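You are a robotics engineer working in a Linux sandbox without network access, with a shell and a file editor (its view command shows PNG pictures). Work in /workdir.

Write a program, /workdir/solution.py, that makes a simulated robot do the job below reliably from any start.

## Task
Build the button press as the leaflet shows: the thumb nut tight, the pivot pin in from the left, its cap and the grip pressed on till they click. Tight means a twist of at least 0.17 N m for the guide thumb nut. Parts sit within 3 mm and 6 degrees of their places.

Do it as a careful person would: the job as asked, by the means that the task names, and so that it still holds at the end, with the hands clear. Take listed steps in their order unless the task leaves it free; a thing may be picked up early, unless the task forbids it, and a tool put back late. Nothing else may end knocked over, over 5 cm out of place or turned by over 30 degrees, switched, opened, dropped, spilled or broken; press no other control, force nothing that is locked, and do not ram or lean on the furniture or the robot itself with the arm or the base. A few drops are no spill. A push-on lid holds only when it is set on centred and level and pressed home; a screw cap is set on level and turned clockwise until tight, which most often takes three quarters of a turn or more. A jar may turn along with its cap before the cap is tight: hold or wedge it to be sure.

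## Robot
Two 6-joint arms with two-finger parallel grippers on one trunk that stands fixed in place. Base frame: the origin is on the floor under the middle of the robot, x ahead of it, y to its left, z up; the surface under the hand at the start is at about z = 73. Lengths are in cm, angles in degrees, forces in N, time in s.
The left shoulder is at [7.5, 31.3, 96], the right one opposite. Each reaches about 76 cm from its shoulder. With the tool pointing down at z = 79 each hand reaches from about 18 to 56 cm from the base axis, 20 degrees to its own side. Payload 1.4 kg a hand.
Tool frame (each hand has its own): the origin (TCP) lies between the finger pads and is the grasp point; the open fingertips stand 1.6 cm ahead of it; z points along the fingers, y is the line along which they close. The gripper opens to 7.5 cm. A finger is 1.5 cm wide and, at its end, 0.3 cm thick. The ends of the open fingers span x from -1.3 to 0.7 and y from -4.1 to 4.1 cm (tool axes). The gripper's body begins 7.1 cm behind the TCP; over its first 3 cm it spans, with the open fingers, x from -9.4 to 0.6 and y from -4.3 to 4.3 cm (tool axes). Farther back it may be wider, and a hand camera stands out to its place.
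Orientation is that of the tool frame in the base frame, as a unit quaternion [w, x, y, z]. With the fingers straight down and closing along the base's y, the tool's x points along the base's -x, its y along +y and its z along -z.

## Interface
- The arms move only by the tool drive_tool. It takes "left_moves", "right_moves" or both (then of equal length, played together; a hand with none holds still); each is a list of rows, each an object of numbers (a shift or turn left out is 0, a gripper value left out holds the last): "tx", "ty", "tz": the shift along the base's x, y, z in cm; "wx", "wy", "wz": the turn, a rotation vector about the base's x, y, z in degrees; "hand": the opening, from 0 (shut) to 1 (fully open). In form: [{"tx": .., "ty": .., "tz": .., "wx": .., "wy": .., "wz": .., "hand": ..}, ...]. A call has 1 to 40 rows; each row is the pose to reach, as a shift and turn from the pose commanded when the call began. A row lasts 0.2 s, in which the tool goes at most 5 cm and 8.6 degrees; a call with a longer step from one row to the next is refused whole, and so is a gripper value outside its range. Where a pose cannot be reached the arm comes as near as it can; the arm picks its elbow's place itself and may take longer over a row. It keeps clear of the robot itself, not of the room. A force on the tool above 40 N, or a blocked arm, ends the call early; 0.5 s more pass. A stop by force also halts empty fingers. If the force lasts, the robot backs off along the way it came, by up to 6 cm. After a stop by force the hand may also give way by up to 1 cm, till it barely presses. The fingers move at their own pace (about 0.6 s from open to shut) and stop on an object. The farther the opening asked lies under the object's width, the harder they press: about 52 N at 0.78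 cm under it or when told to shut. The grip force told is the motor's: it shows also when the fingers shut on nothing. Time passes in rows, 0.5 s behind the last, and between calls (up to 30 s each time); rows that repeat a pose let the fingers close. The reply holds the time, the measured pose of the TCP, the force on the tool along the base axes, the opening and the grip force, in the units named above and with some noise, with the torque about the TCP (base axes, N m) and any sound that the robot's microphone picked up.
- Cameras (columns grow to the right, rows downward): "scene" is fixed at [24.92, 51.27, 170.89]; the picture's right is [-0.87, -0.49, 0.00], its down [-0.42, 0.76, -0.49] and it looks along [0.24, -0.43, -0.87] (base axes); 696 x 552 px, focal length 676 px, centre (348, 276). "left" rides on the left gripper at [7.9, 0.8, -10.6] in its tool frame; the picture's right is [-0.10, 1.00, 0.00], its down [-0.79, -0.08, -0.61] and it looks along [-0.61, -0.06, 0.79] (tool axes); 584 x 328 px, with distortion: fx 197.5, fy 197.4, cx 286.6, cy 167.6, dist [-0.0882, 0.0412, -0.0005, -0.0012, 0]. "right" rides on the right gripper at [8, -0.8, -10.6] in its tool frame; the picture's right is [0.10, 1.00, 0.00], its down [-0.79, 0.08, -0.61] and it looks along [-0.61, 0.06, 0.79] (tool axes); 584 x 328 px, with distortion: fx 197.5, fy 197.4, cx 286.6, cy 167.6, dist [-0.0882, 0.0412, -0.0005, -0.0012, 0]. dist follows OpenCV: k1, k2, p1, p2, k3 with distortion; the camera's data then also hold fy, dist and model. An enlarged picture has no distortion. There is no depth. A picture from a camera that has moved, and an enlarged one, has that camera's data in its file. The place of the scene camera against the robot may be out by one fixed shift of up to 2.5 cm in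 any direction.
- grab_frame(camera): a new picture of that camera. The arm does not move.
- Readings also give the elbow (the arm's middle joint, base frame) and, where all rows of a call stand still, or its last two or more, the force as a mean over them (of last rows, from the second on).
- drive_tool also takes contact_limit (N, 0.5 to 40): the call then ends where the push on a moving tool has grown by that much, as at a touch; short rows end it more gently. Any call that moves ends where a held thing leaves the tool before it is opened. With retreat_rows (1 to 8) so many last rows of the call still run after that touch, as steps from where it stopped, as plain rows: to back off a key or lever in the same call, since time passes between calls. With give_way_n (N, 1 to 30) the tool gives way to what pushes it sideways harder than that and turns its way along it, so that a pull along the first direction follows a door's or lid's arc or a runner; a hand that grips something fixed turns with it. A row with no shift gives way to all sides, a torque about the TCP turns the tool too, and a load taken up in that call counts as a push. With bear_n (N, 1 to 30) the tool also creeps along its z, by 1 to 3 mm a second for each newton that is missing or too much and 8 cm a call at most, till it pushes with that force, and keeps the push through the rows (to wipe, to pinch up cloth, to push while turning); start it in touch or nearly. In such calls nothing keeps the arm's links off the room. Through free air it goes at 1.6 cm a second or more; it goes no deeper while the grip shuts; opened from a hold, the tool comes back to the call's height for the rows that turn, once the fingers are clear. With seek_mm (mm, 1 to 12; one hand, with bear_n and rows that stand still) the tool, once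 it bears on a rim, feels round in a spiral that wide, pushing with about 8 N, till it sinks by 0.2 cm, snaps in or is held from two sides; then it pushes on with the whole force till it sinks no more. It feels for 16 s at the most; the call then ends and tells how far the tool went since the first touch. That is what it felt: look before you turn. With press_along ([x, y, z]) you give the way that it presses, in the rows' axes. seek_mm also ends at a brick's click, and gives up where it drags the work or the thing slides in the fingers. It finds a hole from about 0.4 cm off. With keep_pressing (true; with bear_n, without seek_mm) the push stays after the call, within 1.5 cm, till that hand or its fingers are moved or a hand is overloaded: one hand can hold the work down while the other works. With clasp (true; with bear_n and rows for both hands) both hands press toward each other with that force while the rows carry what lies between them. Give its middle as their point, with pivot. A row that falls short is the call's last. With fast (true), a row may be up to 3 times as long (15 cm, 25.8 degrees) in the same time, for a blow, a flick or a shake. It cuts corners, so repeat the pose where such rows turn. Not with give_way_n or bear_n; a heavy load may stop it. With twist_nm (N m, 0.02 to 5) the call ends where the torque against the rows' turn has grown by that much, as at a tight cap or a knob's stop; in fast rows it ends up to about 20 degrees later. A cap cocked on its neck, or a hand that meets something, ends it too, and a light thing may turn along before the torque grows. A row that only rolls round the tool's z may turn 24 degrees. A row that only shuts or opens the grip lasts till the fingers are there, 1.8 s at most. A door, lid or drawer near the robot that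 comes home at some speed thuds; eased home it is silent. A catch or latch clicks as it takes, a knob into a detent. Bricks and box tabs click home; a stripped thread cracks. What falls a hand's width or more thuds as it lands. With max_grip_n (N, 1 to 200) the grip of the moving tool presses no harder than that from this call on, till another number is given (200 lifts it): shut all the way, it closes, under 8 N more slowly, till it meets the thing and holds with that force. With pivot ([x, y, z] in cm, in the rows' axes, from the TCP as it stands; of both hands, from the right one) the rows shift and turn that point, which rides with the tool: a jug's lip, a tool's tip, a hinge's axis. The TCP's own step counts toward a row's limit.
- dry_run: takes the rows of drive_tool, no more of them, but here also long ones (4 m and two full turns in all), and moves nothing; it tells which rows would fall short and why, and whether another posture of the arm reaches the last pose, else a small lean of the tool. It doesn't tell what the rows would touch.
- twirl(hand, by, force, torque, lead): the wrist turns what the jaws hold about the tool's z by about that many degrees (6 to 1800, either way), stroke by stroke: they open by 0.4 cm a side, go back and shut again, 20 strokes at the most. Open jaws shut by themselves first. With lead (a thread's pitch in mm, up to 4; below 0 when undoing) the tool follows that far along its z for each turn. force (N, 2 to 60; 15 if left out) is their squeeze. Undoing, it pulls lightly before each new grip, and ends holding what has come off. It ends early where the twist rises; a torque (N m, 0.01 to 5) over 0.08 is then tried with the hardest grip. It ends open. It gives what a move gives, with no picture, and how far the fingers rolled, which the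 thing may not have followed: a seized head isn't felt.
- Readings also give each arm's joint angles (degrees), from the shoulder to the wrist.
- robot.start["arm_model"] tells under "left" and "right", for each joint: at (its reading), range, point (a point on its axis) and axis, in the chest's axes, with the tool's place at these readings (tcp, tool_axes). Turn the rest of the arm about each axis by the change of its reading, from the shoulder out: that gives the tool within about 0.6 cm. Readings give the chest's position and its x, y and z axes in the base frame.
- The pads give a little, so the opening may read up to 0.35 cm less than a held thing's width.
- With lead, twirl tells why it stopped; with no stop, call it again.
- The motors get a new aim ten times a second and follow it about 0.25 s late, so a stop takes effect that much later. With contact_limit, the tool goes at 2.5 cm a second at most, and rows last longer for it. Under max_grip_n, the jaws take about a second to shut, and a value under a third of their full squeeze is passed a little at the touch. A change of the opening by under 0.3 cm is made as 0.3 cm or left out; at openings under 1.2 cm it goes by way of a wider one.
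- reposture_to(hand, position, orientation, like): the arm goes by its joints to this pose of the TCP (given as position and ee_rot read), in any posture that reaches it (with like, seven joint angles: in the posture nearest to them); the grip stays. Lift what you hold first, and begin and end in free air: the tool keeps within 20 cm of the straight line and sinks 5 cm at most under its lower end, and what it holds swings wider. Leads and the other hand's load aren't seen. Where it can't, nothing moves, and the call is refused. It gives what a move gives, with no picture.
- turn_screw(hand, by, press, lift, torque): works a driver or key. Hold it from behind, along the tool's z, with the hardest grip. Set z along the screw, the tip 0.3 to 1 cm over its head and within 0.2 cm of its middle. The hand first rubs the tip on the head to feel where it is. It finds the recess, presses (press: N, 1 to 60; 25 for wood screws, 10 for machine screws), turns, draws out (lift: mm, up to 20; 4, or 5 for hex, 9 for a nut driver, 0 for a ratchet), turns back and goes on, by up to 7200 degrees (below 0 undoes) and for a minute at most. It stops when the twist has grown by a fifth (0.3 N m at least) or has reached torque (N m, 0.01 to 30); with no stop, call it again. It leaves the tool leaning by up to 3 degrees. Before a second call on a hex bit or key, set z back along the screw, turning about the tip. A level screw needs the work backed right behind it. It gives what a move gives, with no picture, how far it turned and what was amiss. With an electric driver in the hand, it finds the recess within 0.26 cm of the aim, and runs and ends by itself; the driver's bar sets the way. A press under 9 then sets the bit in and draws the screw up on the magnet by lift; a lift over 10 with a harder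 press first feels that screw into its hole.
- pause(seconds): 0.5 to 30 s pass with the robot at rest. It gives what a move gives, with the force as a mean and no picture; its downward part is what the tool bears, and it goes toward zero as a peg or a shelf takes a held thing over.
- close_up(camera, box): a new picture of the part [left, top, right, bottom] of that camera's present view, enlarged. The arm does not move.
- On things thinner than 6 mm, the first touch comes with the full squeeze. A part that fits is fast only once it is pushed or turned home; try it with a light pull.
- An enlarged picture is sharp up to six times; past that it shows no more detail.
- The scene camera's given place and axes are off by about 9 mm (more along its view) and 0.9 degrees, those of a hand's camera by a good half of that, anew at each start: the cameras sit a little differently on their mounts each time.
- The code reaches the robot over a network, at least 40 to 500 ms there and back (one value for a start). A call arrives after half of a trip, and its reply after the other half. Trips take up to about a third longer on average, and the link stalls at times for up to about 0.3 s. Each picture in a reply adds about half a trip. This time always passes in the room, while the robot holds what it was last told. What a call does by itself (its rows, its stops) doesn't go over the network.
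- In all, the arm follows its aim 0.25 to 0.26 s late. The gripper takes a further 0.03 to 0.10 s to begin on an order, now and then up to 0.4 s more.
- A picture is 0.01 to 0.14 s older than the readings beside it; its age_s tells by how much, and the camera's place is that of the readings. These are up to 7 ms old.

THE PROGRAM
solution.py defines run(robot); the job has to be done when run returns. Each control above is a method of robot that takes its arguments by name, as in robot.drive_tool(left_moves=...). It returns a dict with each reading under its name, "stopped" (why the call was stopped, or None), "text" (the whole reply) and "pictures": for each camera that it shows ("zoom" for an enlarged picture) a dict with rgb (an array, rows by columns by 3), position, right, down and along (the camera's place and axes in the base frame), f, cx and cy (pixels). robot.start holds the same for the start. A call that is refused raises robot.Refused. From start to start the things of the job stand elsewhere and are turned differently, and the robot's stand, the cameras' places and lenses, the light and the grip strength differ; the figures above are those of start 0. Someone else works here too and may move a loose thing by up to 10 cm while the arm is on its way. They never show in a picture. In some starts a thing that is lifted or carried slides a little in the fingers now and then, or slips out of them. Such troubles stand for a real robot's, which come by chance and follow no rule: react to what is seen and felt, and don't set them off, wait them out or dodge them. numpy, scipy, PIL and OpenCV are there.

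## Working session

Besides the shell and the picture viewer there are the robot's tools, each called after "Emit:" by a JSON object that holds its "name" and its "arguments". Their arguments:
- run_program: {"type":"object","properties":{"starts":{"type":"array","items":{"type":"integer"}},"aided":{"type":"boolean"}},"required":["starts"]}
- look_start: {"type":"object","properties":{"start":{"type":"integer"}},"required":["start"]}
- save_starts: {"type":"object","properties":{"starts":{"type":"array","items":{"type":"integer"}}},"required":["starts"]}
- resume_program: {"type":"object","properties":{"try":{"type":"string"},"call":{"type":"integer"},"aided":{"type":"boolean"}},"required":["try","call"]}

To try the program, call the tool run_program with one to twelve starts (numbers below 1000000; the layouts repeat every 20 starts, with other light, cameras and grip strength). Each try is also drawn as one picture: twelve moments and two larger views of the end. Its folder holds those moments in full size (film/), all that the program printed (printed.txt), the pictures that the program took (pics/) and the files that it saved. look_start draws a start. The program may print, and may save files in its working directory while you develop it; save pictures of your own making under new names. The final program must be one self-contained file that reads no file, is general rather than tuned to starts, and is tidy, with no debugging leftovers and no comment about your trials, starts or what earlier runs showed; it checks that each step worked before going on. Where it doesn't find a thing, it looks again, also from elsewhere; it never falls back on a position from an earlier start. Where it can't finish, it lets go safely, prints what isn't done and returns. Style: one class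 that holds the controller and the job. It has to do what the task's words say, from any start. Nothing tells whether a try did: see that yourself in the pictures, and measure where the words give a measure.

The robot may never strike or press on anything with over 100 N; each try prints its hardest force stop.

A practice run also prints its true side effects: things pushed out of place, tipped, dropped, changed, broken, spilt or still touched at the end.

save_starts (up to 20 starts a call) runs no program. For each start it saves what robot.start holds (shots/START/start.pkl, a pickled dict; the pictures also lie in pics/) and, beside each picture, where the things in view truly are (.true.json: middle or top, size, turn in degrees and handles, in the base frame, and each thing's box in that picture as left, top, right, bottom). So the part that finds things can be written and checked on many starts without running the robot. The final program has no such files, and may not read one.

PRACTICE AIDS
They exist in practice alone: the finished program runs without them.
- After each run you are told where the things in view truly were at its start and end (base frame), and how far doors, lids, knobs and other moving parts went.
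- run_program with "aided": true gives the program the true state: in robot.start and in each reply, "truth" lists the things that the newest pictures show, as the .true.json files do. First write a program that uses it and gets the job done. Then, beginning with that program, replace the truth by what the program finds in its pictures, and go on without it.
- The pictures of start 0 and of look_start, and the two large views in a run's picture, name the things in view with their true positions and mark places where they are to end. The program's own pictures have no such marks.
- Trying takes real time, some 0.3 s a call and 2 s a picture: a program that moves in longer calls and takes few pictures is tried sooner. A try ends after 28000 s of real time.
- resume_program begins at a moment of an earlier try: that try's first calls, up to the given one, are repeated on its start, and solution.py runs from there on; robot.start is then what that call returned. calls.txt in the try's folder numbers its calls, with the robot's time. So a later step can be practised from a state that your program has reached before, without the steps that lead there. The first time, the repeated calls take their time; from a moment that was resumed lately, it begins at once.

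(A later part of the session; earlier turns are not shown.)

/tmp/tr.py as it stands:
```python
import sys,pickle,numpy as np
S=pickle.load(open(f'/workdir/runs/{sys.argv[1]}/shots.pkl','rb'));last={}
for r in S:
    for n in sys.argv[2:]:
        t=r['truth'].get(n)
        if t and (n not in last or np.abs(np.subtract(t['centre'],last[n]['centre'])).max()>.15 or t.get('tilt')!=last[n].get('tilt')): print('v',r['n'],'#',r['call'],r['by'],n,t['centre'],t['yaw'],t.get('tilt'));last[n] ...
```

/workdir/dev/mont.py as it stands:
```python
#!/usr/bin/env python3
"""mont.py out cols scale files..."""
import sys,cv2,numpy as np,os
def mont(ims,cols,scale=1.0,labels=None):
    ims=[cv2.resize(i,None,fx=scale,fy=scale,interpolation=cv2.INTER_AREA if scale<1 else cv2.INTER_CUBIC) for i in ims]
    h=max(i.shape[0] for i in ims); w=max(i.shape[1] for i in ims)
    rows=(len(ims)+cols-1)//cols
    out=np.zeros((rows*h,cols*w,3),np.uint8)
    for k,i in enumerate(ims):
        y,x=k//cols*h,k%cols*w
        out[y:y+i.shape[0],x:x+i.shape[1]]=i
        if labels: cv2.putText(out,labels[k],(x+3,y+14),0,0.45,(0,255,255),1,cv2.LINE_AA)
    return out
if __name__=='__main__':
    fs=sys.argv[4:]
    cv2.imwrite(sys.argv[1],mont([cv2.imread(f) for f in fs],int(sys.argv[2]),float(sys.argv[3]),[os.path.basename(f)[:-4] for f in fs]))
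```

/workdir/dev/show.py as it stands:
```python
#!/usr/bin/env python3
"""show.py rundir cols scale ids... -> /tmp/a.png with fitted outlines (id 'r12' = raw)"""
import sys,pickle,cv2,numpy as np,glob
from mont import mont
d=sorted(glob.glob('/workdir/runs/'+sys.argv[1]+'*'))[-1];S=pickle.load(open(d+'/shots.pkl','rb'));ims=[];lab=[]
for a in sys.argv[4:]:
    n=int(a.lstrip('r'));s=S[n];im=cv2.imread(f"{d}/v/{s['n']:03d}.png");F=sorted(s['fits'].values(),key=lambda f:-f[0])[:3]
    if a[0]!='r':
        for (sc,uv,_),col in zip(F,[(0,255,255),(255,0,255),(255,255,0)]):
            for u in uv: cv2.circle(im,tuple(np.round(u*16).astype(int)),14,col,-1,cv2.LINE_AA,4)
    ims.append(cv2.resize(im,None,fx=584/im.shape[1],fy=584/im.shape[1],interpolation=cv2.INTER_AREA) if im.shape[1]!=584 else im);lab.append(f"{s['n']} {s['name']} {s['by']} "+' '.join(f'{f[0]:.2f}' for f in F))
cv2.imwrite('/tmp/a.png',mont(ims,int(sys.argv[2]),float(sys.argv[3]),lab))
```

```bash
cd /workdir; cat src/c_things.py; cat dev/spy.py
```

```text
# ---------------------------------------------------------------- the press and its parts
# Frame axes: origin on the table under the ram, x to the right and y to the back of the press.

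TABLE, TABLE_FRONT = 73., 30.
WORK_AREA = np.array([(x, y, TABLE) for x in range(32, 75, 2) for y in range(-60, 43, 2)])
WOOD = (-9, 12.5), (-6, 14.5), (.38, 3.5)
PLATE = (-4.5, 10), (-3.5, 13), (3.5, 5.7)
ARM = (-1.95, 1.95), (-2.1, 7.37), (14.5, 17.5)
CHEEK = (.89, 1.95), (3.62, 7.37), (17.5, 24.2)
STOP = (-.89, .89), (4.35, 7.37), (17.5, 21.73)
COLUMN = (-1.95, 1.95), (7.25, 12.5), (5.7, 17.5)
PIVOT = np.array([0, 5.5, 22.87])
STUD = np.array([6.64, 0, 7.85])
DOWEL = np.array([8.83, 0, 6.68])
FRAME_MIDDLE = np.array([1.75, 4.25, 0])


def frame_shape():
    (_, side), (nose, _), (under, top) = ARM
    (slot, _), (front, back), (_, crown) = CHEEK
    deck, (near, far) = PLATE[2][1], COLUMN[1]
    shapes = [brick(*PLATE), block(*np.array(WOOD) + [.06, -.06]), block(*ARM), block(*STOP),
              wire([(-side, front, top), (-side, nose, top), (side, nose, top), (side, front, top)]),
              wire([(-side, near - .5, under), (-side, nose, under), (side, nose, under), (side, near - .5, under)]),
              wire(loop(*STOP[:2], STOP[2][1])), ring(1.04, (0, 0, top)), ring(.64, (0, 0, deck)),
              hull([(x, y, z) for x in (.1 - side, side - .1) for y, z in
                    [(near + .1, deck), (far - .1, deck), (far - .5, 13.5), (9.8, top - .7), (near + .1, top)]])]
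    shapes += [lathe([(r, deck), (r, at[2])], (at[0], 0, 0)) for r, at in ((.27, STUD), (.3, DOWEL))]
    for s in (-1, 1):
        x = sorted((s * slot, s * side))
        shapes += [block(x, *CHEEK[1:]), wire(loop(x, CHEEK[1], crown)),
                   wire([(s * side, nose, under), (s * side, nose, top)]),
                   wire([(x[0], front, crown), (x[0], front, top), (x[1], front, top), (x[1], front, crown)]),
                   wire([(s * side, back, top), (s * side, back, crown)]),
                   wire([(s * slot, back, STOP[2][1]), (s * slot, back, crown)]),
                   ring(.44, PIVOT + s * side * X, X), ring(.44, PIVOT + s * slot * X, X),
                   rod((s * (side - .5), near + .5, deck + .5), (s * (side - .5), near + .5, 12), .5)]
    x, y, z = np.array(WOOD) + [.3, -.3]
    for level in z:
        corners = loop(x, y, level)
        shapes += [rod(a, b, .3) for a, b in zip(corners, corners[1:])]
    return join(*shapes)


FRAME_SHAPE = frame_shape()
FRAME_BOXES = [box_of(*WOOD), box_of(*PLATE), box_of(*ARM), box_of(*COLUMN), box_of(ARM[0], *CHEEK[1:]),
               post(.3, (5.7, STUD[2]), STUD[0]), post(.3, (5.7, DOWEL[2]), DOWEL[0])]

# A part's origin is its leading end: it goes to its seat along its own -z, the last depth cm inside something.
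# width is what the fingers close on, and the fingertips stay above hold (in the part's z).
Part = namedtuple('Part', 'shape boxes height width hold seat depth spins')


def turned_part(profile, rings, posts, width, hold, seat, depth, smooth=False):
    shape = join(lathe(profile, smooth=smooth), *[ring(r, (0, 0, z)) for r, z in rings])
    return Part(shape, [post(r, z) for r, *z in posts], profile[-1][1], width, (0, 0, hold), seat, depth, None)


PARTS = {
    'die': turned_part([(.6, 0), (.6, 1.1), (1.2, 1.1), (1.2, 2.47), (1.05, 2.7)], [(.85, 2.71)],
                       [(.6, 0, 1.1), (1.2, 1.1, 2.7)], 2.4, 1.35, shift(0, 0, 4.6), 1.1),
    'guide': Part(join(brick((-3.8, 3.1), (-2.2, 2.2), (0, .54), .15), brick((-3.8, -3.09), (-2.2, 2.2), (.54, 2.16), .15),
                       ring(.38, (0, 0, .54)), ring(.38, (2.2, 0, .54))),
                  [box_of((-3.8, 3.1), (-2.2, 2.2), (0, .54)), box_of((-3.8, -3.09), (-2.2, 2.2), (0, 2.16))],
                  2.16, 4.4, (-3.35, 0, .3), shift(STUD[0], 0, 5.7), 2.15, (0, 180)),
    'nut': turned_part([(.64, 0), (.64, .75), (1.265, .75), (1.265, 1.8), (1.17, 1.9)], [(.43, 1.91), (.33, -.01)],
                       [(.64, 0, .75), (1.265, .75, 1.9)], 2.53, .65, shift(STUD[0], 0, 6.24), 1.61),
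    'bush': turned_part([(.9, 0), (.99, .1), (.99, 2.88), (1.4, 2.88), (1.4, 3.51), (1.325, 3.6)], [(.85, 3.61), (.75, -.01)],
                        [(1, 0, 2.88), (1.4, 2.88, 3.6)], 2.8, 2.2, shift(0, 0, 14.62), 2.88),
    'spring': Part(coil(.97, .26, [0, .55, 6.45, 7], [.11, .13, 2.27, 2.29]), [post(1.1, (0, 2.4))],
                   2.4, 2.2, (0, 0, .6), shift(0, 0, 18.22), 0., None),
    'ram': turned_part([(.54, 0), (.695, .2), (.695, 9), (1.3, 9), (1.3, 9.88), (1.2, 10)], [],
                       [(.7, 0, 9), (1.3, 9, 10)], 2.6, 8.5, shift(0, 0, 11.62), 9.),
    'lever': Part(join(brick((-.8, .8), (-7.76, 1.8), (0, 2), .2), ring(.46, (.8, 0, 1), X), ring(.46, (-.8, 0, 1), X),
                       lathe([(.49, 7.76), (.49, 16.83), (.36, 17)], (0, 0, 1), -Y)),
                  [box_of((-.8, .8), (-7.76, 1.8), (0, 2)), box_of((-.5, .5), (-17, -7.76), (.5, 1.5))],
                  2., 1.6, (0, -5.2, .45), shift(0, PIVOT[1], 21.8), 2.4, (90, -90)),
    'pin': turned_part([(.32, 0), (.4, .1), (.4, 5), (1.01, 5), (1.01, 6.29), (.9, 6.4)], [],
                       [(.4, 0, 5), (1.01, 5, 6.4)], 2.02, 5.15, along(-X, PIVOT + 3.05 * X), 5.),
    'cap': turned_part([(1.01, 0), (1.01, 1), (1, 1.45), (.8, 1.7)], [(.85, 1.71), (.42, -.01)], [(1.01, 0, 1.7)],
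                       2.02, .3, along(X, PIVOT + 1.95 * X), 1.1, True),
    'grip': turned_part([(1.09, 0), (1.09, 4.03), (1.5, 4.86), (1.65, 5.54), (1.39, 6.61), (.58, 7.2)], [(.52, -.01)],
                        [(1.09, 0, 4.2), (1.6, 4.2, 7.2)], 2.18, 1.9, along(-Y, PIVOT - 13 * Y), 4., True)}

KNOB = PARTS['grip']._replace(width=3.3, hold=(0, 0, 4.4))  # the grip, held by its ball
PINCH = np.array([0, 0, .8])
MOST_LEAD = 9.6  # degrees; with a joint's aim farther ahead, the arm counts as blocked
FINGERTIP = np.array([0, 0, 1.6])
FIRM_TWIST = .3  # N m

# A stance is the x and y of the frame's middle and its heading; at home both hands reach every seat.
HOME, HOME_SPREAD = np.array([47., -9, -85]), np.array([3.5, 6, 8])
STANCE_CM = np.array([1, 1, .2])
BASE_RIM = wire(loop(*WOOD[:2], 2), 2.5)['edges'][:, :3]
FEET = np.array(loop((-7.5, 11), (-4.5, 13), 0)[:4])
FRAME_WEIGHT, FRICTION, PAYLOAD = 25., .9, 14.
FOOT_LOADS = np.array([(FRAME_WEIGHT, *loads) for loads in product((0, 1.5, 3, 5.5, 8), repeat=4)
                       if 0 <= FRAME_WEIGHT - sum(loads) <= PAYLOAD])
GRASP_BEARS = np.array([1.6, .45, 1.6])  # N m about the tool's axes
HAUL_GRASPS = np.array([pose(tool_axes(spin, tilt), at) for tilt in range(-20, 81, 10)
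                        for at, spins in (((0, 5.5, 21), (0, 90, 180, -90)), ((0, .2, 15.8), (90, -90))) for spin in spins])
BASE_HOLDS = np.array([pose(tool_axes(spin, tilt, roll), (x, y, WOOD[2][1])) @ shift(-FINGERTIP) for spin in range(0, 181, 30)
                       for x, y in ((-7, -4.5), (-2, -4.8), (6, -4.8), (11, -4.8)) for tilt in (0, 15, 30) for roll in (-45, 0, 45)])

TILT = dict(die=-30, guide=-25, nut=0, pin=20, cap=20)  # liked between the tool's z and the part's -z
LIFT = dict(die=2., pin=3.3)  # out of the die block
RELEASE = dict(bush=.9, nut=1.6)  # height over the seat at which the fingers open
SQUEEZE = dict(spring=10)
ENTRY = dict(die=(.2, 10), guide=(.1, -6), nut=(.1, -8), bush=(.3, 10), pin=(.12, 10),
             cap=(.12, -10))  # cm short of the middle and degrees of lean with which a part first touches
ENTERED = dict(nut=.3, cap=.3)
DRIFT = {**dict.fromkeys(PARTS, (.12, .12, .5, 1.5, 1.5, .01)), 'guide': (.12, .12, .5, 1.5, 1.5, 2),
         'spring': (.4, .4, .1, .3, .3, .01), 'lever': (.08, .15, .3, 1.5, 1, 2.5),
         'grip': (.3, .1, .5, 1.5, 2, .01)}  # by how much a part that was left at its seat may be off, in its own axes
SEATED_BELOW, SEATED_WITHIN = dict(nut=.9, grip=1.), dict(spring=.55, lever=.2, grip=1.)  # cm, if not the usual
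REST_TURNS = dict(guide=range(0, 360, 45), lever=range(-60, 61, 30), grip=range(-60, 61, 30))
HANDY = np.array([42, 35, TABLE])  # for the left hand
DETOUR = 2.  # cost of setting a part down on the way
SEATED_BY = dict(guide=['right'], pin=['left'], cap=['right'])  # at home, only this hand gets to the seat

BLOCK_SIZE = (-8.5, 8.5), (-3, 3), (0, 3.2)
BLOCK_HOLES = np.array([(x, 0, 4.5) for x in (0, -5.5, 5.5)])
PARTS['block'] = Part(brick(*BLOCK_SIZE), [box_of(*BLOCK_SIZE)], 3.2, 6., (0, 0, 0), None, 0., (0,))
STEPS = 'die', 'guide', 'nut', 'bush', 'spring', 'ram', 'lever', 'pin', 'cap', 'grip'
LIKELY, SURE = .42, .62  # scores of a match
TALLEST = 10.  # of the loose things
BUSY = .006  # clutter that bare table does not reach
ALIKE = 'nut', 'bush', 'spring', 'cap'  # small and round, so that one may be taken for another from afar
IN_BLOCK = dict(die=2.08, pin=.8)  # height at which they stand in the die block
TINT = dict(block='yellow', bush='yellow', nut='yellow', lever='red', cap='black', grip='black')  # all others are grey


def frame_at(stances, level):
    at = np.concatenate([stances[..., :2], 0 * stances[..., 2:] + level], -1)
    return pose(turn(2, stances[..., 2]), at) @ shift(-FRAME_MIDDLE)


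def stance_of(T):
    return np.r_[apply(T, FRAME_MIDDLE)[:2], heading(T[:3, 0])]


def stance_gap(start, end):
    gap = end - start
    return np.concatenate([gap[..., :2], wrap(gap[..., 2:])], -1)


def finger_shape(gap):
    """The fingers and their rail as solids, in tool axes."""
    tip, knee, root = FINGER[[0, 4, -1]]
    return join(*[hull([(x, side * (gap / 2 + y), z) for z, low, thick in ends for x in (low, FINGER_EDGE) for y in (0, thick)])
                  for side in (-1, 1) for ends in ((tip, knee), (knee, root))], block((-9.4, .6), (-4.3, 4.3), (-10, -7)))


def finger_edges(gap):
    """The fingers' outline as their own camera sees it."""
    lines = [([(.65, .308, 1.4), (.65, .761, -1.114), (.65, 2.082, -4.25)], .15), ([(.65, .06, 1.6), (.65, .26, 1.6)], .03),
             ([(-.548, 0, 1.4), (-1.829, .011, 0), (-4.49, .192, -3)], .15)]
    return join(*[wire((np.array(line) + gap / 2 * Y) * [1, side, 1], step) for side in (-1, 1) for line, step in lines])


def grasp_poses(part, tilts, spins):
    """Tool poses in a part's axes: tilted from its -z toward the heading spin."""
    lean = np.sin(np.radians(tilts))
    R = tool_axes(spins, tilts)
    far_end = min(part.height - part.hold[2] - .25, 1.7)
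    rise = np.where(np.abs(tilts) <= 90, .62 * np.abs(lean), far_end + (.62 - far_end) * np.abs(lean))
    tip = np.array(part.hold) + rise[..., None] * Z + .7 * lean[..., None] * turn(2, spins)[..., 0]
    return pose(R, tip - 1.6 * R[..., 2])


TILTS = np.r_[-180:-100:10., -100:100:5., 100:180:10.]


def grasp_table(part):
    """A part's grasps by kind; grasps of one kind differ only by a turn that leaves the part the same."""
    spins = part.spins
    grasps = grasp_poses(part, *np.meshgrid(TILTS, np.arange(-180, 180, 10.) if spins is None else spins, indexing='ij'))
    return grasps if spins is None else grasps.reshape(-1, 1, 4, 4)


GRASPS = {name: grasp_table(part) for name, part in PARTS.items()}
KNOB_GRASPS = grasp_table(KNOB).reshape(-1, 4, 4)


def makeshift_tables(name):
    """Grasps for when the usual ones fail: on the guide's fence or plate, the lever's top and bottom, a short part's ends."""
    part = PARTS[name]
    if name == 'guide':
        return [np.array([[grasp_poses(part._replace(hold=(-3.45, y, .75)), np.array(tilt), spin)]
                          for tilt in range(0, 101, 10) for spin in (90, -90) for y in (0, -1.3 * np.sign(spin))]),
                np.array([[pose(tool_axes(spin, tilt), (x, 0, .27)) @ shift(0, 0, -1.1)]
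                          for tilt in range(-180, 180, 15) for spin in (0, 180) for x in (-2, 2)])]
    if name == 'lever':
        return [np.array([[shift(0, 0, 1) @ pose(turn(1, a)) @ shift(0, 0, -.5) @ grasp_poses(part, np.array(tilt), spin)]
                          for a in (90, -90) for spin in (90, -90) for tilt in (0, 10, 20, 30)])]
    ends = pose(turn(2, np.arange(0, 360, 10)), part.height / 2 * Z) @ pose(turn(0, [[90], [-90]])) @ shift(0, 0, -1.1)
    return [ends] if part.height < 5 else []


def width_of(name, grasp):
    """What the fingers close on in a grasp."""
    if name == 'guide' and abs(grasp[0, 1]) > .7:
        return .71
    return PARTS[name].height if abs(grasp[2, 1]) > .7 else PARTS[name].width


def askew(name, T, skew):
    """Where a part at T comes to lie if the fingers close on it so many degrees askew."""
    return swung(T, np.array(PARTS[name].hold) + .7 * Z, skew)


def opening(width, skew=0):
    """The gap with which the fingers come to a part."""
    return min(width + 2 + abs(skew) / 12, FULL_GAP)


def corners_of(boxes):
    signs = np.array([(x, y, z) for x in (-1, 1) for y in (-1, 0, 1) for z in (-1, 1)])
    return np.vstack([apply(box.pose, signs * box.half) for box in boxes])


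def middle_of(name):
    corners = corners_of(PARTS[name].boxes)
    return (corners.min(0) + corners.max(0)) / 2


def size_of(name):
    return np.ptp(corners_of(PARTS[name].boxes), axis=0).max()


def core_of(name):
    """Points inside a part; of the lever, inside its painted bar."""
    steps = np.array(np.meshgrid(*[np.linspace(-.6, .6, 4)] * 3)).reshape(3, -1).T
    return np.vstack([apply(box.pose, steps * box.half) for box in PARTS[name].boxes[:1 if name == 'lever' else 2]])


def weight_of(name):
    """A part's centre of gravity."""
    return np.average([box.pose[:3, 3] for box in PARTS[name].boxes], 0, [box.half.prod() for box in PARTS[name].boxes])


def settled(name, ups):
    """Where up is in a part's axes once it has toppled to rest from each of these attitudes."""
    arms, steps = weight_of(name) - corners_of(PARTS[name].boxes), .04 * np.array(list(product((0, -1, 1), repeat=3)))
    for _ in range(50):
        tries = unit(ups[:, None] + steps)
        ups = tries[np.arange(len(ups)), (tries @ arms.T).max(2).argmin(1)]
    return ups


def rests_of(name):
    """The poses in which a part rests with its middle over the origin; it is laid out in the first."""
    part, weight, rests = PARTS[name], weight_of(name), []
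    for axis in (0,) if part.spins is None else (0, 1):
        R = turn(axis, np.arange(360))
        points = corners_of(part.boxes) if name == 'spring' else contour(part.shape, 999 * np.eye(3)[axis])[:, :3]
        height = ((weight - points) @ R[:, 2].T).max(0)
        steady = (height == minimum_filter1d(height, 21, mode='wrap')) & (height < 6.5)
        rests += [shift((R[a] @ (weight - middle_of(name))) * [1, 1, 0] + height[a] * Z) @ pose(R[a]) @ shift(-weight)
                  for a in np.flatnonzero(steady) if (a <= 180 or part.spins) and (a or not axis)]
    if name in ('lever', 'spring'):  # these are the same when turned over
        return [rest for rest in rests if rest[[0, 2], 2].min() > -.5]
    if name == 'guide':  # it does not balance on its fence
        return [rest for rest in rests if rest[2, 2] > -.99]
    return rests[1:] + rests[:1] if name == 'grip' else rests


RESTS = {name: rests_of(name) for name in PARTS}


def on_table(points, margin=0):
    """Which points lie where the work may be."""
    return (np.abs(points[:, :2] - [53, -12]) < np.add([29, 54], margin)).all(1)


def scale_of(view):
    """About how many pixels a cm of the table takes in a view."""
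    return view['f'] * max(-view['camera'][2, 2], .5) / (view['camera'][2, 3] - TABLE)


def is_round(name, T):
    """Whether a part at T looks the same from all sides."""
    return PARTS[name].spins is None and abs(T[2, 2]) > .9


def swung(T, middle, degrees):
    """The pose turned about the upright through a point of it."""
    centre = apply(T, middle)
    return shift(centre) @ pose(turn(2, degrees)) @ shift(-centre) @ T


def levelled(T, seen):
    """The pose T, slid over the table and turned about the upright to where it was seen."""
    R = turn(2, rotvec(seen[:3, :3] @ T[:3, :3].T)[2]) @ T[:3, :3]
    return pose(R, [*seen[:2, 3], T[2, 3]])


def level_trust(T, cm, degrees):
    """Trust in the pose of a thing that rests on something level."""
    R = np.kron(np.eye(2), T[:3, :3])
    return R.T @ trust_of(cm, cm, .12, .3, .3, degrees) @ R


# One leg of a part's way: it is taken, maybe askew, and then seated or set down at a place.
Leg = namedtuple('Leg', 'cost hand grasp skew place')
NO_LEG = Leg(np.inf, None, None, 0, None)


class Trouble(Exception):
    """A step did not work."""


class Lost(Trouble):
    """A thing is not where it was."""


import pickle,time,os,sys
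np.set_printoptions(precision=2,suppress=True,linewidth=170)
GY=180
NAMES={'die':'lower die','guide':'edge guide','nut':'guide thumb nut','bush':'guide bush','spring':'return spring','ram':'press ram','lever':'press lever','pin':'pivot pin','cap':'pivot cap','grip':'lever grip','block':'die block'}
LOG=open('log.txt','a',buffering=1) if __name__!='offline' else sys.stdout
def log(*a): print(*a,file=LOG)
class Tap:
    def __init__(s,r): s.r=r;s.start=r.start;s.Refused=r.Refused;s.n=0;s.truth={};s.t=0;s.pics=0;s.real=0;s.eat(r.start)
    def eat(s,r):
        for t in r.get('truth',[]) or []: s.truth[t['name']]=t
        s.t=r.get('t',s.t)
    def __getattr__(s,k):
        if k.startswith('__'): raise AttributeError(k)
        def f(**a):
            s.n+=1;t0=time.time();r=getattr(s.r,k)(**a);s.real+=time.time()-t0;s.eat(r);s.pics+=k in('close_up','grab_frame')
            e=[l[:260] for l in r['text'].split('\n') if l.strip() and not l.startswith(('left_','right_','chest','t:')) and 'joints allow' not in l and 'stops so far' not in l] if k not in('close_up','grab_frame') else []
            if e or r.get('stopped'): log(f'   ! #{s.n} {k}',r.get('stopped'),e)
            return r
        return f
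_fit=fit;LAST={}
def fit(shape,T,v,trust,widths=(4,2,1)):
    m=_fit(shape,T,v,trust,widths)
    if 'id' in v:
        d=v['id']['fits'];k=len(shape['edges'])
        if k not in d or m.score>d[k][0]:
            e=outline(shape,m.pose,v);d[k]=(m.score,np.float32(project(v,apply(m.pose,e[:,:3]))),inverse(v['camera'])@m.pose)
    return m
class Spy(PressBuilder):
    def __init__(s,robot):
        s.shots=[];s.t0=time.time();super().__init__(Tap(robot))
    def say(s,*a): log(f'[#{s.robot.n} t={s.robot.t:.0f} real={time.time()-s.t0:.0f} cpu={time.process_time():.0f}]',*a)
    def look(s,name,point=None,radius=0.):
        v=super().look(name,point,radius);n=len(s.shots);os.makedirs('v',exist_ok=True)
        cv2.imwrite(f'v/{n:03d}.png',v['rgb'][...,::-1])
        v['id']=dict(n=n,call=s.robot.n,name=name,f=v['f'],centre=v['centre'],camera=v['camera'],fits={},by=sys._getframe(1).f_code.co_name,gap=dict(s.gap),read=dict(s.read),mounts=s.mounts,frame=None if s.frame_anchor is None else s.frame(),truth=dict(s.robot.truth),held={h:(n,inverse(s.camera(h))@s.load(h)) for h,(n,_) in s.held.items()},seated=dict(s.seated))
        s.shots.append(v['id']);return v
    def see_frame(s,view,reach=0.):
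        a=inverse(view['camera'])@s.frame();ok=super().see_frame(view,reach);d=between(a@shift(0,2,15),inverse(view['camera'])@s.frame()@shift(0,2,15))
        log(f"   v{view['id']['n']} {view['name']} frame {'ok' if ok else 'FAILED'} {max([f[0] for f in view['id']['fits'].values()],default=0):.2f}",d);return ok
    def dump(s): pickle.dump(s.shots,open('shots.pkl','wb'))
    def checkpoint(s,tag):
        d={k:v for k,v in s.__dict__.items() if k not in('robot','shots','t0','homed')};d['_truth']=s.robot.truth;d['_n']=s.robot.n
        os.makedirs('cp',exist_ok=True);pickle.dump({k:(v if k!='fixtures' else [tuple(b) for b in v]) for k,v in d.items()},open(f'cp/{tag}.pkl','wb'));s.say('CHECKPOINT',tag,'call',s.robot.n)
    def restore(s,path):
        d=pickle.load(open(path,'rb'));s.robot.truth=d.pop('_truth');s.robot.n=d.pop('_n');s.__dict__.update(d);s.last_seen=s.last_seen if isinstance(s.last_seen,dict) else {};s.fixtures=[Box(*b) for b in s.fixtures];s.troubles=0;s.failed={h:[] for h in SIDE}
        n=6*len(BLOCKS)-len(s.state);s.state=np.pad(s.state,(0,n));s.spread=np.pad(s.spread,(0,n))
    def true_frame(s):
        t=s.robot.truth['press frame'];return pose(turn(2,t['yaw']),[*t['centre'][:2],73])@shift(-FRAME_MIDDLE)
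    def true_parts(s):
        for k,n in NAMES.items():
            t=s.robot.truth.get(n)
            if not t or k in s.seated or k in [n for n,_ in s.held.values()]: continue
            c=np.array(t['centre']);R=turn(2,t['yaw'])
            if k=='block': s.loose[k]=pose(turn(2,t['yaw']+(90 if t['size'][0]<t['size'][1] else 0)),[c[0],c[1],73])
            elif k=='guide': s.loose[k]=pose(R,[c[0],c[1],73])@shift(.35,0,0)
            elif k=='lever': s.loose[k]=pose(turn(2,t['yaw']),[c[0],c[1],73])@shift(0,7.6,0)
            elif k=='grip': s.loose[k]=shift(c[0],c[1],73)@pose(turn(2,t['yaw']+GY))@RESTS['grip'][0]
            else: s.loose[k]=shift(c-[0,0,PARTS[k].height/2])
def resumed(robot,path):
    st=robot.start;d=pickle.load(open(path,'rb'));st['pictures']=d['lens'];s=Spy(robot);s.restore(path);return s
def best(view): return max([f[0] for f in view['id']['fits'].values()],default=0)
def _wrap(name,fn):
    base=getattr(PressBuilder,name,None)
    if base: setattr(Spy,name,lambda s,*a,**k: fn(s,lambda:base(s,*a,**k),*a,**k))
def _loose(s,f,name,a,view,*r):
    T=f();log(f"   v{view['id']['n']} {name} loose {best(view):.2f}",None if T is None else T[:3,3]-a[:3,3]);return T
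def _dumping(tag):
    def g(s,f,*a,**k):
        try: return f()
        except Trouble as e:
            if __name__!='offline': s.args=[[tuple(b) for b in x] if isinstance(x,list) and x and isinstance(x[0],Box) else x for x in a];s.checkpoint(f'fail_{tag}_{s.robot.n}')
            raise
    return g
_wrap('travel',_dumping('travel'))
def _held(s,f,hand,camera=None):
    a=s.load(hand);ok=f();b=s.load(hand);v=s.shots[-1];R=s.frame()[:3,:3].T
    log(f"   v{v['n']} {v['name']} held {ok} {best(dict(id=v)):.2f}",R@(b[:3,3]-a[:3,3]),R@rotvec(b[:3,:3]@a[:3,:3].T));return ok
def _focus(s,f,camera,*a):
    ok=f();v=s.shots[-1];log(f"   v{v['n']} {camera} focus {s.focus} {ok} {best(dict(id=v)):.2f}",s.state[BLOCKS['focus']]);return ok
_wrap('see_focus',_focus)
def _settle(s,f,hand,T,*a,**k):
    n=s.robot.n;e=f();(s.robot.n-n>2) and log(f'   settle in {s.robot.n-n}');return e
def _stroke(s,f,hand,seat,keys):
    b=s.off_seat(hand,seat);e=f();log(f'   #{s.robot.n} {sys._getframe(2).f_code.co_name}',b[:3],'->',e,'lag',*s.lag[hand][:,:4].round(1));return e
def _plan(s,f,name,*a):
    L=_dumping('plan')(s,f,name,*a);c,h,g,k,p=L;s.say('plan',name,h,round(angle(g[:3,2],-Z)),'w',width_of(name,g),'skew',k,'cost',round(c,1),None if p is None else (p[:2,3],p[2,:3].round(1)));return L
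def _take(s,f,hand,name,grasp,*a):
    ok=f();s.say('take',hand,name,ok,'gap',s.gap[hand],s.joints(hand).round());return ok
for n,fn in dict(see_loose=_loose,see_held=_held,settle=_settle,stroke=_stroke,plan=_plan,take=_take).items(): _wrap(n,fn)
def rel(s,name):
    t=s.robot.truth[NAMES[name]];return apply(inverse(s.true_frame()),t['centre']),t.get('tilt'),t['yaw']
def tf(s):
    t=s.robot.truth.get('press frame');return t and (t['centre'][:2],t['yaw'],t.get('tilt'))
def _step(s,f):
    name=s.to_do()[0];s.say('STEP',name)
    try: f()
    except Trouble as e: s.say('TROUBLE',name,e);raise
    s.say('DONE',name,s.robot.truth and rel(s,name));s.checkpoint(name)
def _haul(s,f,way):
    s.say('haul from',stance_of(s.frame()),tf(s),'to',way[-1],len(way));f();s.say('hauled',stance_of(s.frame()),tf(s))
def _hg(s,f,way):
    h,g,c=f();s.say('  grasp',h,g[:3,3],'tilt',angle(g[:3,2],-Z).round(),'spin',heading(g[:3,1]).round(),c,'to',way[c-1],'effort',s.haul_loads(h,frame_at(way[:c],73.),g)[1].max().round(2));return h,g,c
def _survey(s,f):
    n=len(s.shots);m=s.missing();f();e={}
    if s.robot.truth:
        L=s.loose;s.loose={};s.true_parts();T,s.loose=s.loose,L
        e={k:round(float(d),1) for k in L if k in T and (d:=np.linalg.norm(apply(L[k],middle_of(k))-apply(T[k],middle_of(k))))>1.5}
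    s.say('survey',len(s.shots)-n,'pics; sought',m,'errors',e,'frame',stance_of(s.frame()),tf(s))
def _mark(tag):
    def g(s,f,*a,**k): r=f();s.checkpoint(tag);return r
    return g
def _tell(tag):
    def g(s,f,*a,**k):
        try: r=f()
        except Trouble as e: s.say(tag,'TROUBLE',e);raise
        s.say(tag,[x for x in a if isinstance(x,(str,Exception))],r if not isinstance(r,tuple) else r[0]);return r
    return g
for n,fn in dict(do_step=_step,haul=_haul,haul_grasp=_hg,survey=_survey,get_ready=_mark('ready'),bring_home=_mark('home'),
  **{k:_tell(k) for k in 'see_seated tighten_nut snap_cap snap_grip press recover forget find_frame inspect_loose set_down lay_down tumble refute enter lower retake leave'.split()}).items(): _wrap(n,fn)
_push=PressBuilder.push
def push(s,hand,T,*a,**k):
    ok=_push(s,hand,T,*a,**k)
    if sys._getframe(1).f_code.co_name=='drag': log('   drag',ok,'off',between(T if T.ndim==2 else T[-1],s.tool(hand)).round(1),'lead',s.lead(hand).round(1),'F',a[1][-1].round(),a[2][-1].round(1),'gap',s.gap[hand])
    return ok
Spy.push=push
_drive=PressBuilder.drive
def drive(s,aims,gaps=None,**o):
    ok=_drive(s,aims,gaps,**o);by=sys._getframe(1).f_code.co_name
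    if by=='press': log('   press',ok,*[f"{k[0]} at {apply(inverse(s.frame()),s.tool(k)[:3,3])} q {s.joints(k).round()} maxlead {np.abs(joints_for(k,aims[k])[0]-s.read[k]).max(0).round(1)}" for k in SIDE])
    return ok
Spy.drive=drive
def guarded(s,f):
    import traceback
    try: f()
    except Exception: log(traceback.format_exc());print('CRASH',traceback.format_exc()[-300:])
    finally: s.say('END');s.dump()
PATIENCE=7
_recover=Spy.recover
def recover(s,t):
    s.troubles=getattr(s,'troubles',0)+1
    if s.troubles>PATIENCE: raise RuntimeError('too many troubles')
    return _recover(s,t)
Spy.recover=recover
_ready,_home=Spy.get_ready,Spy.bring_home
Spy.get_ready=lambda s: None if s.loose else _ready(s)
def _home2(s):
    if s.seated and not getattr(s,'homed',False): s.homed=True;return
    s.homed=True;return _home(s)
Spy.bring_home=_home2
_wrap('centre_lever',_tell('centre_lever'));_wrap('take_bearings',_tell('take_bearings'))
```

```bash
cd /workdir; grep -v "twist\|settle\|drag" runs/047_start112/log.txt | sed 's/ lag .*//; s/real=[0-9]* cpu=[0-9]*//' | cut -c1-170 | awk '/STEP nut/{f=1} f' | head -70
```

```text
[#350 t=448 ] STEP nut
[#350 t=448 ] plan nut right 15 w 2.53 skew 0 cost 0.6 None
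   v195 nut loose 0.72 [ 0.17 -0.09  0.1 ]
   v196 nut loose 0.60 [-0.04  0.03  0.1 ]
   v197 right held True 0.64 [0.27 0.1  0.05] [-0.05  0.09 -0.16]
[#362 t=465 ] take right nut True gap 2.34 [ -17.   70.   50.   59.   15. -103.]
   v198 right frame ok 0.62 [ 0.02 -0.03 -0.    0.   -0.01 -0.04]
   v199 right held True 0.58 [ 0.01  0.01 -0.06] [-0.09  0.02  0.  ]
   v200 left frame ok 0.48 [-0.02 -0.03 -0.05 -0.04 -0.05  0.06]
   v201 left held True 0.52 [ 0.02  0.   -0.1 ] [-0.39  0.17 -0.  ]
   v202 right frame ok 0.63 [ 0.   -0.01  0.    0.   -0.   -0.01]
   v203 right held True 0.58 [-0.    0.01  0.  ] [ 0.02 -0.07  0.01]
   v204 left frame ok 0.48 [-0.06 -0.02 -0.04 -0.   -0.02  0.06]
   v205 left held True 0.58 [-0.    0.01  0.02] [ 0.12 -0.26  0.01]
   #380 rock [0.15 0.1  1.38] -> [-0.12  0.15  0.55  0.7  -0.5   0.31]
[#380 t=488 ] enter ['right'] None
[#380 t=488 ] lower ['right'] True
   v206 right frame ok 0.61 [ 0.   -0.01  0.    0.    0.   -0.01]
   v207 right held True 0.60 [0.03 0.03 0.01] [ 0.26 -0.25  0.  ]
   v208 left frame ok 0.51 [-0.02 -0.01 -0.01 -0.   -0.01  0.02]
   v209 left held True 0.81 [-0.35 -0.39 -0.69] [-0.55 -0.27  0.02]
[#384 t=488 ] leave TROUBLE the nut is beside its place
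[#384 t=488 ] TROUBLE nut the nut is beside its place
   v210 right held True 0.45 [0.39 0.33 0.12] [ 1.21 -4.15 -1.23]
[#391 t=502 ] set_down ['right'] None
[#391 t=502 ] recover [Trouble('the nut is beside its place')] None
   v211 scene frame FAILED 0.19 [0. 0. 0. 0. 0. 0.]
   v213 scene frame ok 0.67 [ 0.03 -0.02 -0.   -0.   -0.01  0.  ]
[#396 t=513 ] find_frame [] None
   v215 lever loose 0.75 [-0.08 -0.   -0.05]
   v216 grip loose 0.72 [-0.03  0.03 -0.03]
   v217 ram loose 0.74 [-0.17 -0.18 -0.09]
   v218 bush loose 0.81 [-0.08 -0.23 -0.02]
   v219 cap loose 0.71 [-0.03  0.01  0.04]
[#402 t=513 ] survey 9 pics; sought [] errors {'spring': 1.9, 'block': 1.9, 'pin': 2.1, 'ram': 2.2, 'bush': 1.7, 'nut': 7.4} frame [ 50.04 -15.38 -60.91] ([49.1, -14.5], 
[#402 t=513 ] STEP nut
[#402 t=513 ] CHECKPOINT fail_plan_402 call 402
[#402 t=513 ] TROUBLE nut there is no way to take the nut
[#402 t=513 ] recover [Trouble('there is no way to take the nut')] None
   v220 scene frame ok 0.67 [ 0.   -0.   -0.   -0.   -0.01 -0.01]
   v222 lever loose 0.75 [-0.   -0.   -0.05]
   v223 grip loose 0.71 [-0.   -0.   -0.03]
   v224 ram loose 0.76 [-0.    0.01 -0.1 ]
   v225 bush loose 0.81 [-0.   -0.01 -0.02]
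   v226 cap loose 0.70 [-0.   -0.    0.04]
[#409 t=513 ] survey 7 pics; sought [] errors {'spring': 1.9, 'block': 1.9, 'pin': 2.1, 'ram': 2.2, 'bush': 1.7, 'nut': 7.4} frame [ 50.04 -15.38 -60.92] ([49.1, -14.5], 
[#409 t=513 ] STEP nut
[#409 t=513 ] CHECKPOINT fail_plan_409 call 409
[#409 t=513 ] TROUBLE nut there is no way to take the nut
[#409 t=513 ] recover [Trouble('there is no way to take the nut')] None
   v227 scene frame ok 0.67 [ 0.   -0.   -0.   -0.   -0.    0.01]
   v229 lever loose 0.75 [ 0.   -0.01 -0.05]
   v230 grip loose 0.71 [ 0.   -0.   -0.03]
   v231 ram loose 0.76 [ 0.   -0.01 -0.09]
   v232 bush loose 0.81 [-0.   -0.01 -0.02]
   v233 cap loose 0.70 [-0.   -0.    0.04]
[#416 t=513 ] survey 7 pics; sought [] errors {'spring': 1.9, 'block': 1.9, 'pin': 2.1, 'ram': 2.2, 'bush': 1.7, 'nut': 7.4} frame [ 50.04 -15.39 -60.91] ([49.1, -14.5], 
[#416 t=513 ] STEP nut
[#416 t=513 ] CHECKPOINT fail_plan_416 call 416
[#416 t=513 ] TROUBLE nut there is no way to take the nut
[#416 t=513 ] recover [Trouble('there is no way to take the nut')] None
   v234 scene frame ok 0.67 [ 0.   -0.   -0.   -0.   -0.    0.01]
   v236 lever loose 0.75 [-0.   -0.   -0.05]
   v237 grip loose 0.70 [ 0.   -0.   -0.03]
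   v238 ram loose 0.76 [-0.   -0.   -0.09]
   v239 bush loose 0.82 [ 0.   -0.01 -0.02]
   v240 cap loose 0.70 [-0.   -0.    0.04]
[#423 t=513 ] survey 7 pics; sought [] errors {'spring': 1.9, 'block': 1.9, 'pin': 2.1, 'ram': 2.2, 'bush': 1.7, 'nut': 7.4} frame [ 50.04 -15.39 -60.91] ([49.1, -14.5], 
[#423 t=513 ] STEP nut
[#423 t=513 ] CHECKPOINT fail_plan_423 call 423
```

```bash
cd /workdir; grep -v "^   v\|twist\|settle\|drag" runs/047_start103/log.txt | sed 's/ lag .*//; s/real=[0-9]* cpu=[0-9]*//' | cut -c1-170 | awk '/STEP spring/{f=1} f' | head -60
```

```text
[#520 t=994 ] STEP spring
[#520 t=994 ] plan spring right 25 w 2.2 skew 0 cost 0.0 None
[#530 t=1015 ] take right spring True gap 2.13 [ 49.  22. 133.   1.   1.   1.]
   #556 put_spring [0.08 0.02 0.44] -> [-0.02  0.04  0.    0.13  0.15  0.02]
[#556 t=1042 ] lower ['right'] True
[#563 t=1047 ] leave ['right'] None
[#567 t=1050 ] see_seated ['spring'] True
[#567 t=1050 ] DONE spring (array([-0.18, -0.05, 19.5 ]), 0, -6.0)
[#567 t=1050 ] CHECKPOINT spring call 567
[#577 t=1062 ] survey 8 pics; sought [] errors {'block': 1.7, 'pin': 1.6, 'ram': 1.7} frame [ 47.88 -12.73 -86.88] ([49.3, -12.7], -87.0, 0)
[#577 t=1062 ] STEP ram
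[#577 t=1062 ] plan ram left 50 w 2.6 skew 0 cost 0.4 None
[#591 t=1082 ] take left ram True gap 2.49 [ -8.  21. 123. -13.  -1.   0.]
   #623 put_ram [-0.12 -0.26  9.09] -> [ 0.32  0.24  9.05 -0.85 -1.58  0.  ]
[#629 t=1112 ] TROUBLE ram the ram is not in the spring
[#636 t=1128 ] set_down ['left'] None
[#636 t=1128 ] recover [Trouble('the ram is not in the spring')] None
[#646 t=1139 ] forget ['ram'] None
[#654 t=1155 ] inspect_loose ['ram'] None
[#654 t=1155 ] survey 15 pics; sought [] errors {'block': 1.7, 'pin': 1.7, 'ram': 1.9} frame [ 47.85 -12.77 -86.9 ] ([49.3, -12.7], -87.0, 0)
[#654 t=1155 ] STEP ram
[#660 t=1167 ] see_seated ['spring'] False
[#660 t=1167 ] DONE ram (array([-18.4 , -17.22,   1.  ]), 86, -161.0)
[#660 t=1167 ] CHECKPOINT ram call 660
[#670 t=1180 ] survey 8 pics; sought [] errors {'block': 1.7, 'pin': 1.7, 'ram': 1.7} frame [ 47.85 -12.78 -86.91] ([49.3, -12.7], -87.0, 0)
[#670 t=1180 ] STEP spring
[#676 t=1194 ] see_seated ['spring'] False
[#686 t=1216 ] retake ['spring'] right
   #695 put_spring [ 0.02 -0.03  0.28] -> [ 0.04  0.19  0.05  0.27 -0.16 -0.1 ]
[#695 t=1229 ] lower ['right'] True
[#702 t=1235 ] leave ['right'] None
[#707 t=1244 ] see_seated ['spring'] True
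[#707 t=1244 ] DONE spring (array([ 0.14,  0.23, 19.5 ]), 0, -5.0)
[#707 t=1244 ] CHECKPOINT spring call 707
[#716 t=1250 ] survey 8 pics; sought [] errors {'block': 1.7, 'pin': 1.7, 'ram': 1.7} frame [ 47.85 -12.8  -86.92] ([49.3, -12.7], -87.0, 0)
[#716 t=1250 ] STEP ram
[#719 t=1262 ] see_seated ['spring'] True
[#719 t=1262 ] plan ram left 80 w 2.6 skew 0 cost 3.5 (array([42., 38.]), array([-0.,  0.,  1.]))
[#733 t=1282 ] take left ram True gap 2.51 [-49.  21. 131.  24.  -1. -13.]
[#740 t=1298 ] set_down ['left'] None
[#740 t=1298 ] plan ram left 50 w 2.6 skew 0 cost 0.4 None
[#743 t=1306 ] forget ['ram'] None
[#743 t=1306 ] take left ram False gap 4.61 [ 13.  -1. 148. -18.  -0.   1.]
[#800 t=1363 ] refute ['ram'] None
[#800 t=1363 ] inspect_loose ['ram'] None
[#929 t=1498 ] TROUBLE ram the ram is nowhere to be seen
[#929 t=1498 ] recover [Trouble('the ram is nowhere to be seen')] None
[#987 t=1562 ] inspect_loose ['ram'] None
[#987 t=1562 ] survey 53 pics; sought ['ram'] errors {'block': 1.7, 'pin': 1.7, 'ram': 1.7} frame [ 47.85 -12.81 -86.93] ([49.3, -12.7], -87.0, 0)
[#987 t=1562 ] STEP ram
[#990 t=1568 ] see_seated ['spring'] True
[#990 t=1568 ] plan ram left 50 w 2.6 skew 0 cost 0.5 None
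[#1004 t=1588 ] take left ram True gap 2.46 [ 49.  42. 114.  31. -34.  78.]
   ! #1014 drive_tool None ['heard: thud']
[#1038 t=1623 ] TROUBLE ram the ram or its place is not seen
[#1045 t=1638 ] set_down ['left'] None
[#1045 t=1638 ] recover [Trouble('the ram or its place is not seen')] None
[#1055 t=1649 ] survey 8 pics; sought [] errors {'block': 1.7, 'pin': 1.7, 'ram': 1.6} frame [ 47.85 -12.82 -86.93] ([49.3, -12.7], -87.0, 0)
[#1055 t=1649 ] STEP ram
[#1067 t=1670 ] forget ['spring'] None
```

```bash
cd /workdir/dev; export OMP_NUM_THREADS=1 OPENBLAS_NUM_THREADS=1; python show.py 047_start112 3 0.75 203 205 207 209 r209 210; cd ..; python /tmp/tr.py 047_start112 'guide thumb nut' 'press frame' | tail -20
```

```text
v 0 # 3 overviews guide thumb nut [58.4, -36.2, 73.9] -70.0 0
v 0 # 3 overviews press frame [54.0, -9.7, 85.1] -91.0 0
v 110 # 172 check_frame press frame [46.1, -9.7, 85.1] -84.0 0
v 197 # 362 see_held guide thumb nut [58.2, -36.2, 75.0] -71.0 2
v 198 # 365 look_at_frame guide thumb nut [42.6, -14.6, 82.4] 3.0 1
v 202 # 371 look_at_frame guide thumb nut [42.5, -14.9, 82.0] 3.0 1
v 206 # 381 look_at_frame guide thumb nut [42.4, -15.0, 80.8] 1.0 0
v 210 # 387 see_held guide thumb nut [47.8, -20.8, 80.8] -13.0 0
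v 210 # 387 see_held press frame [49.1, -14.5, 85.1] -60.0 0
```

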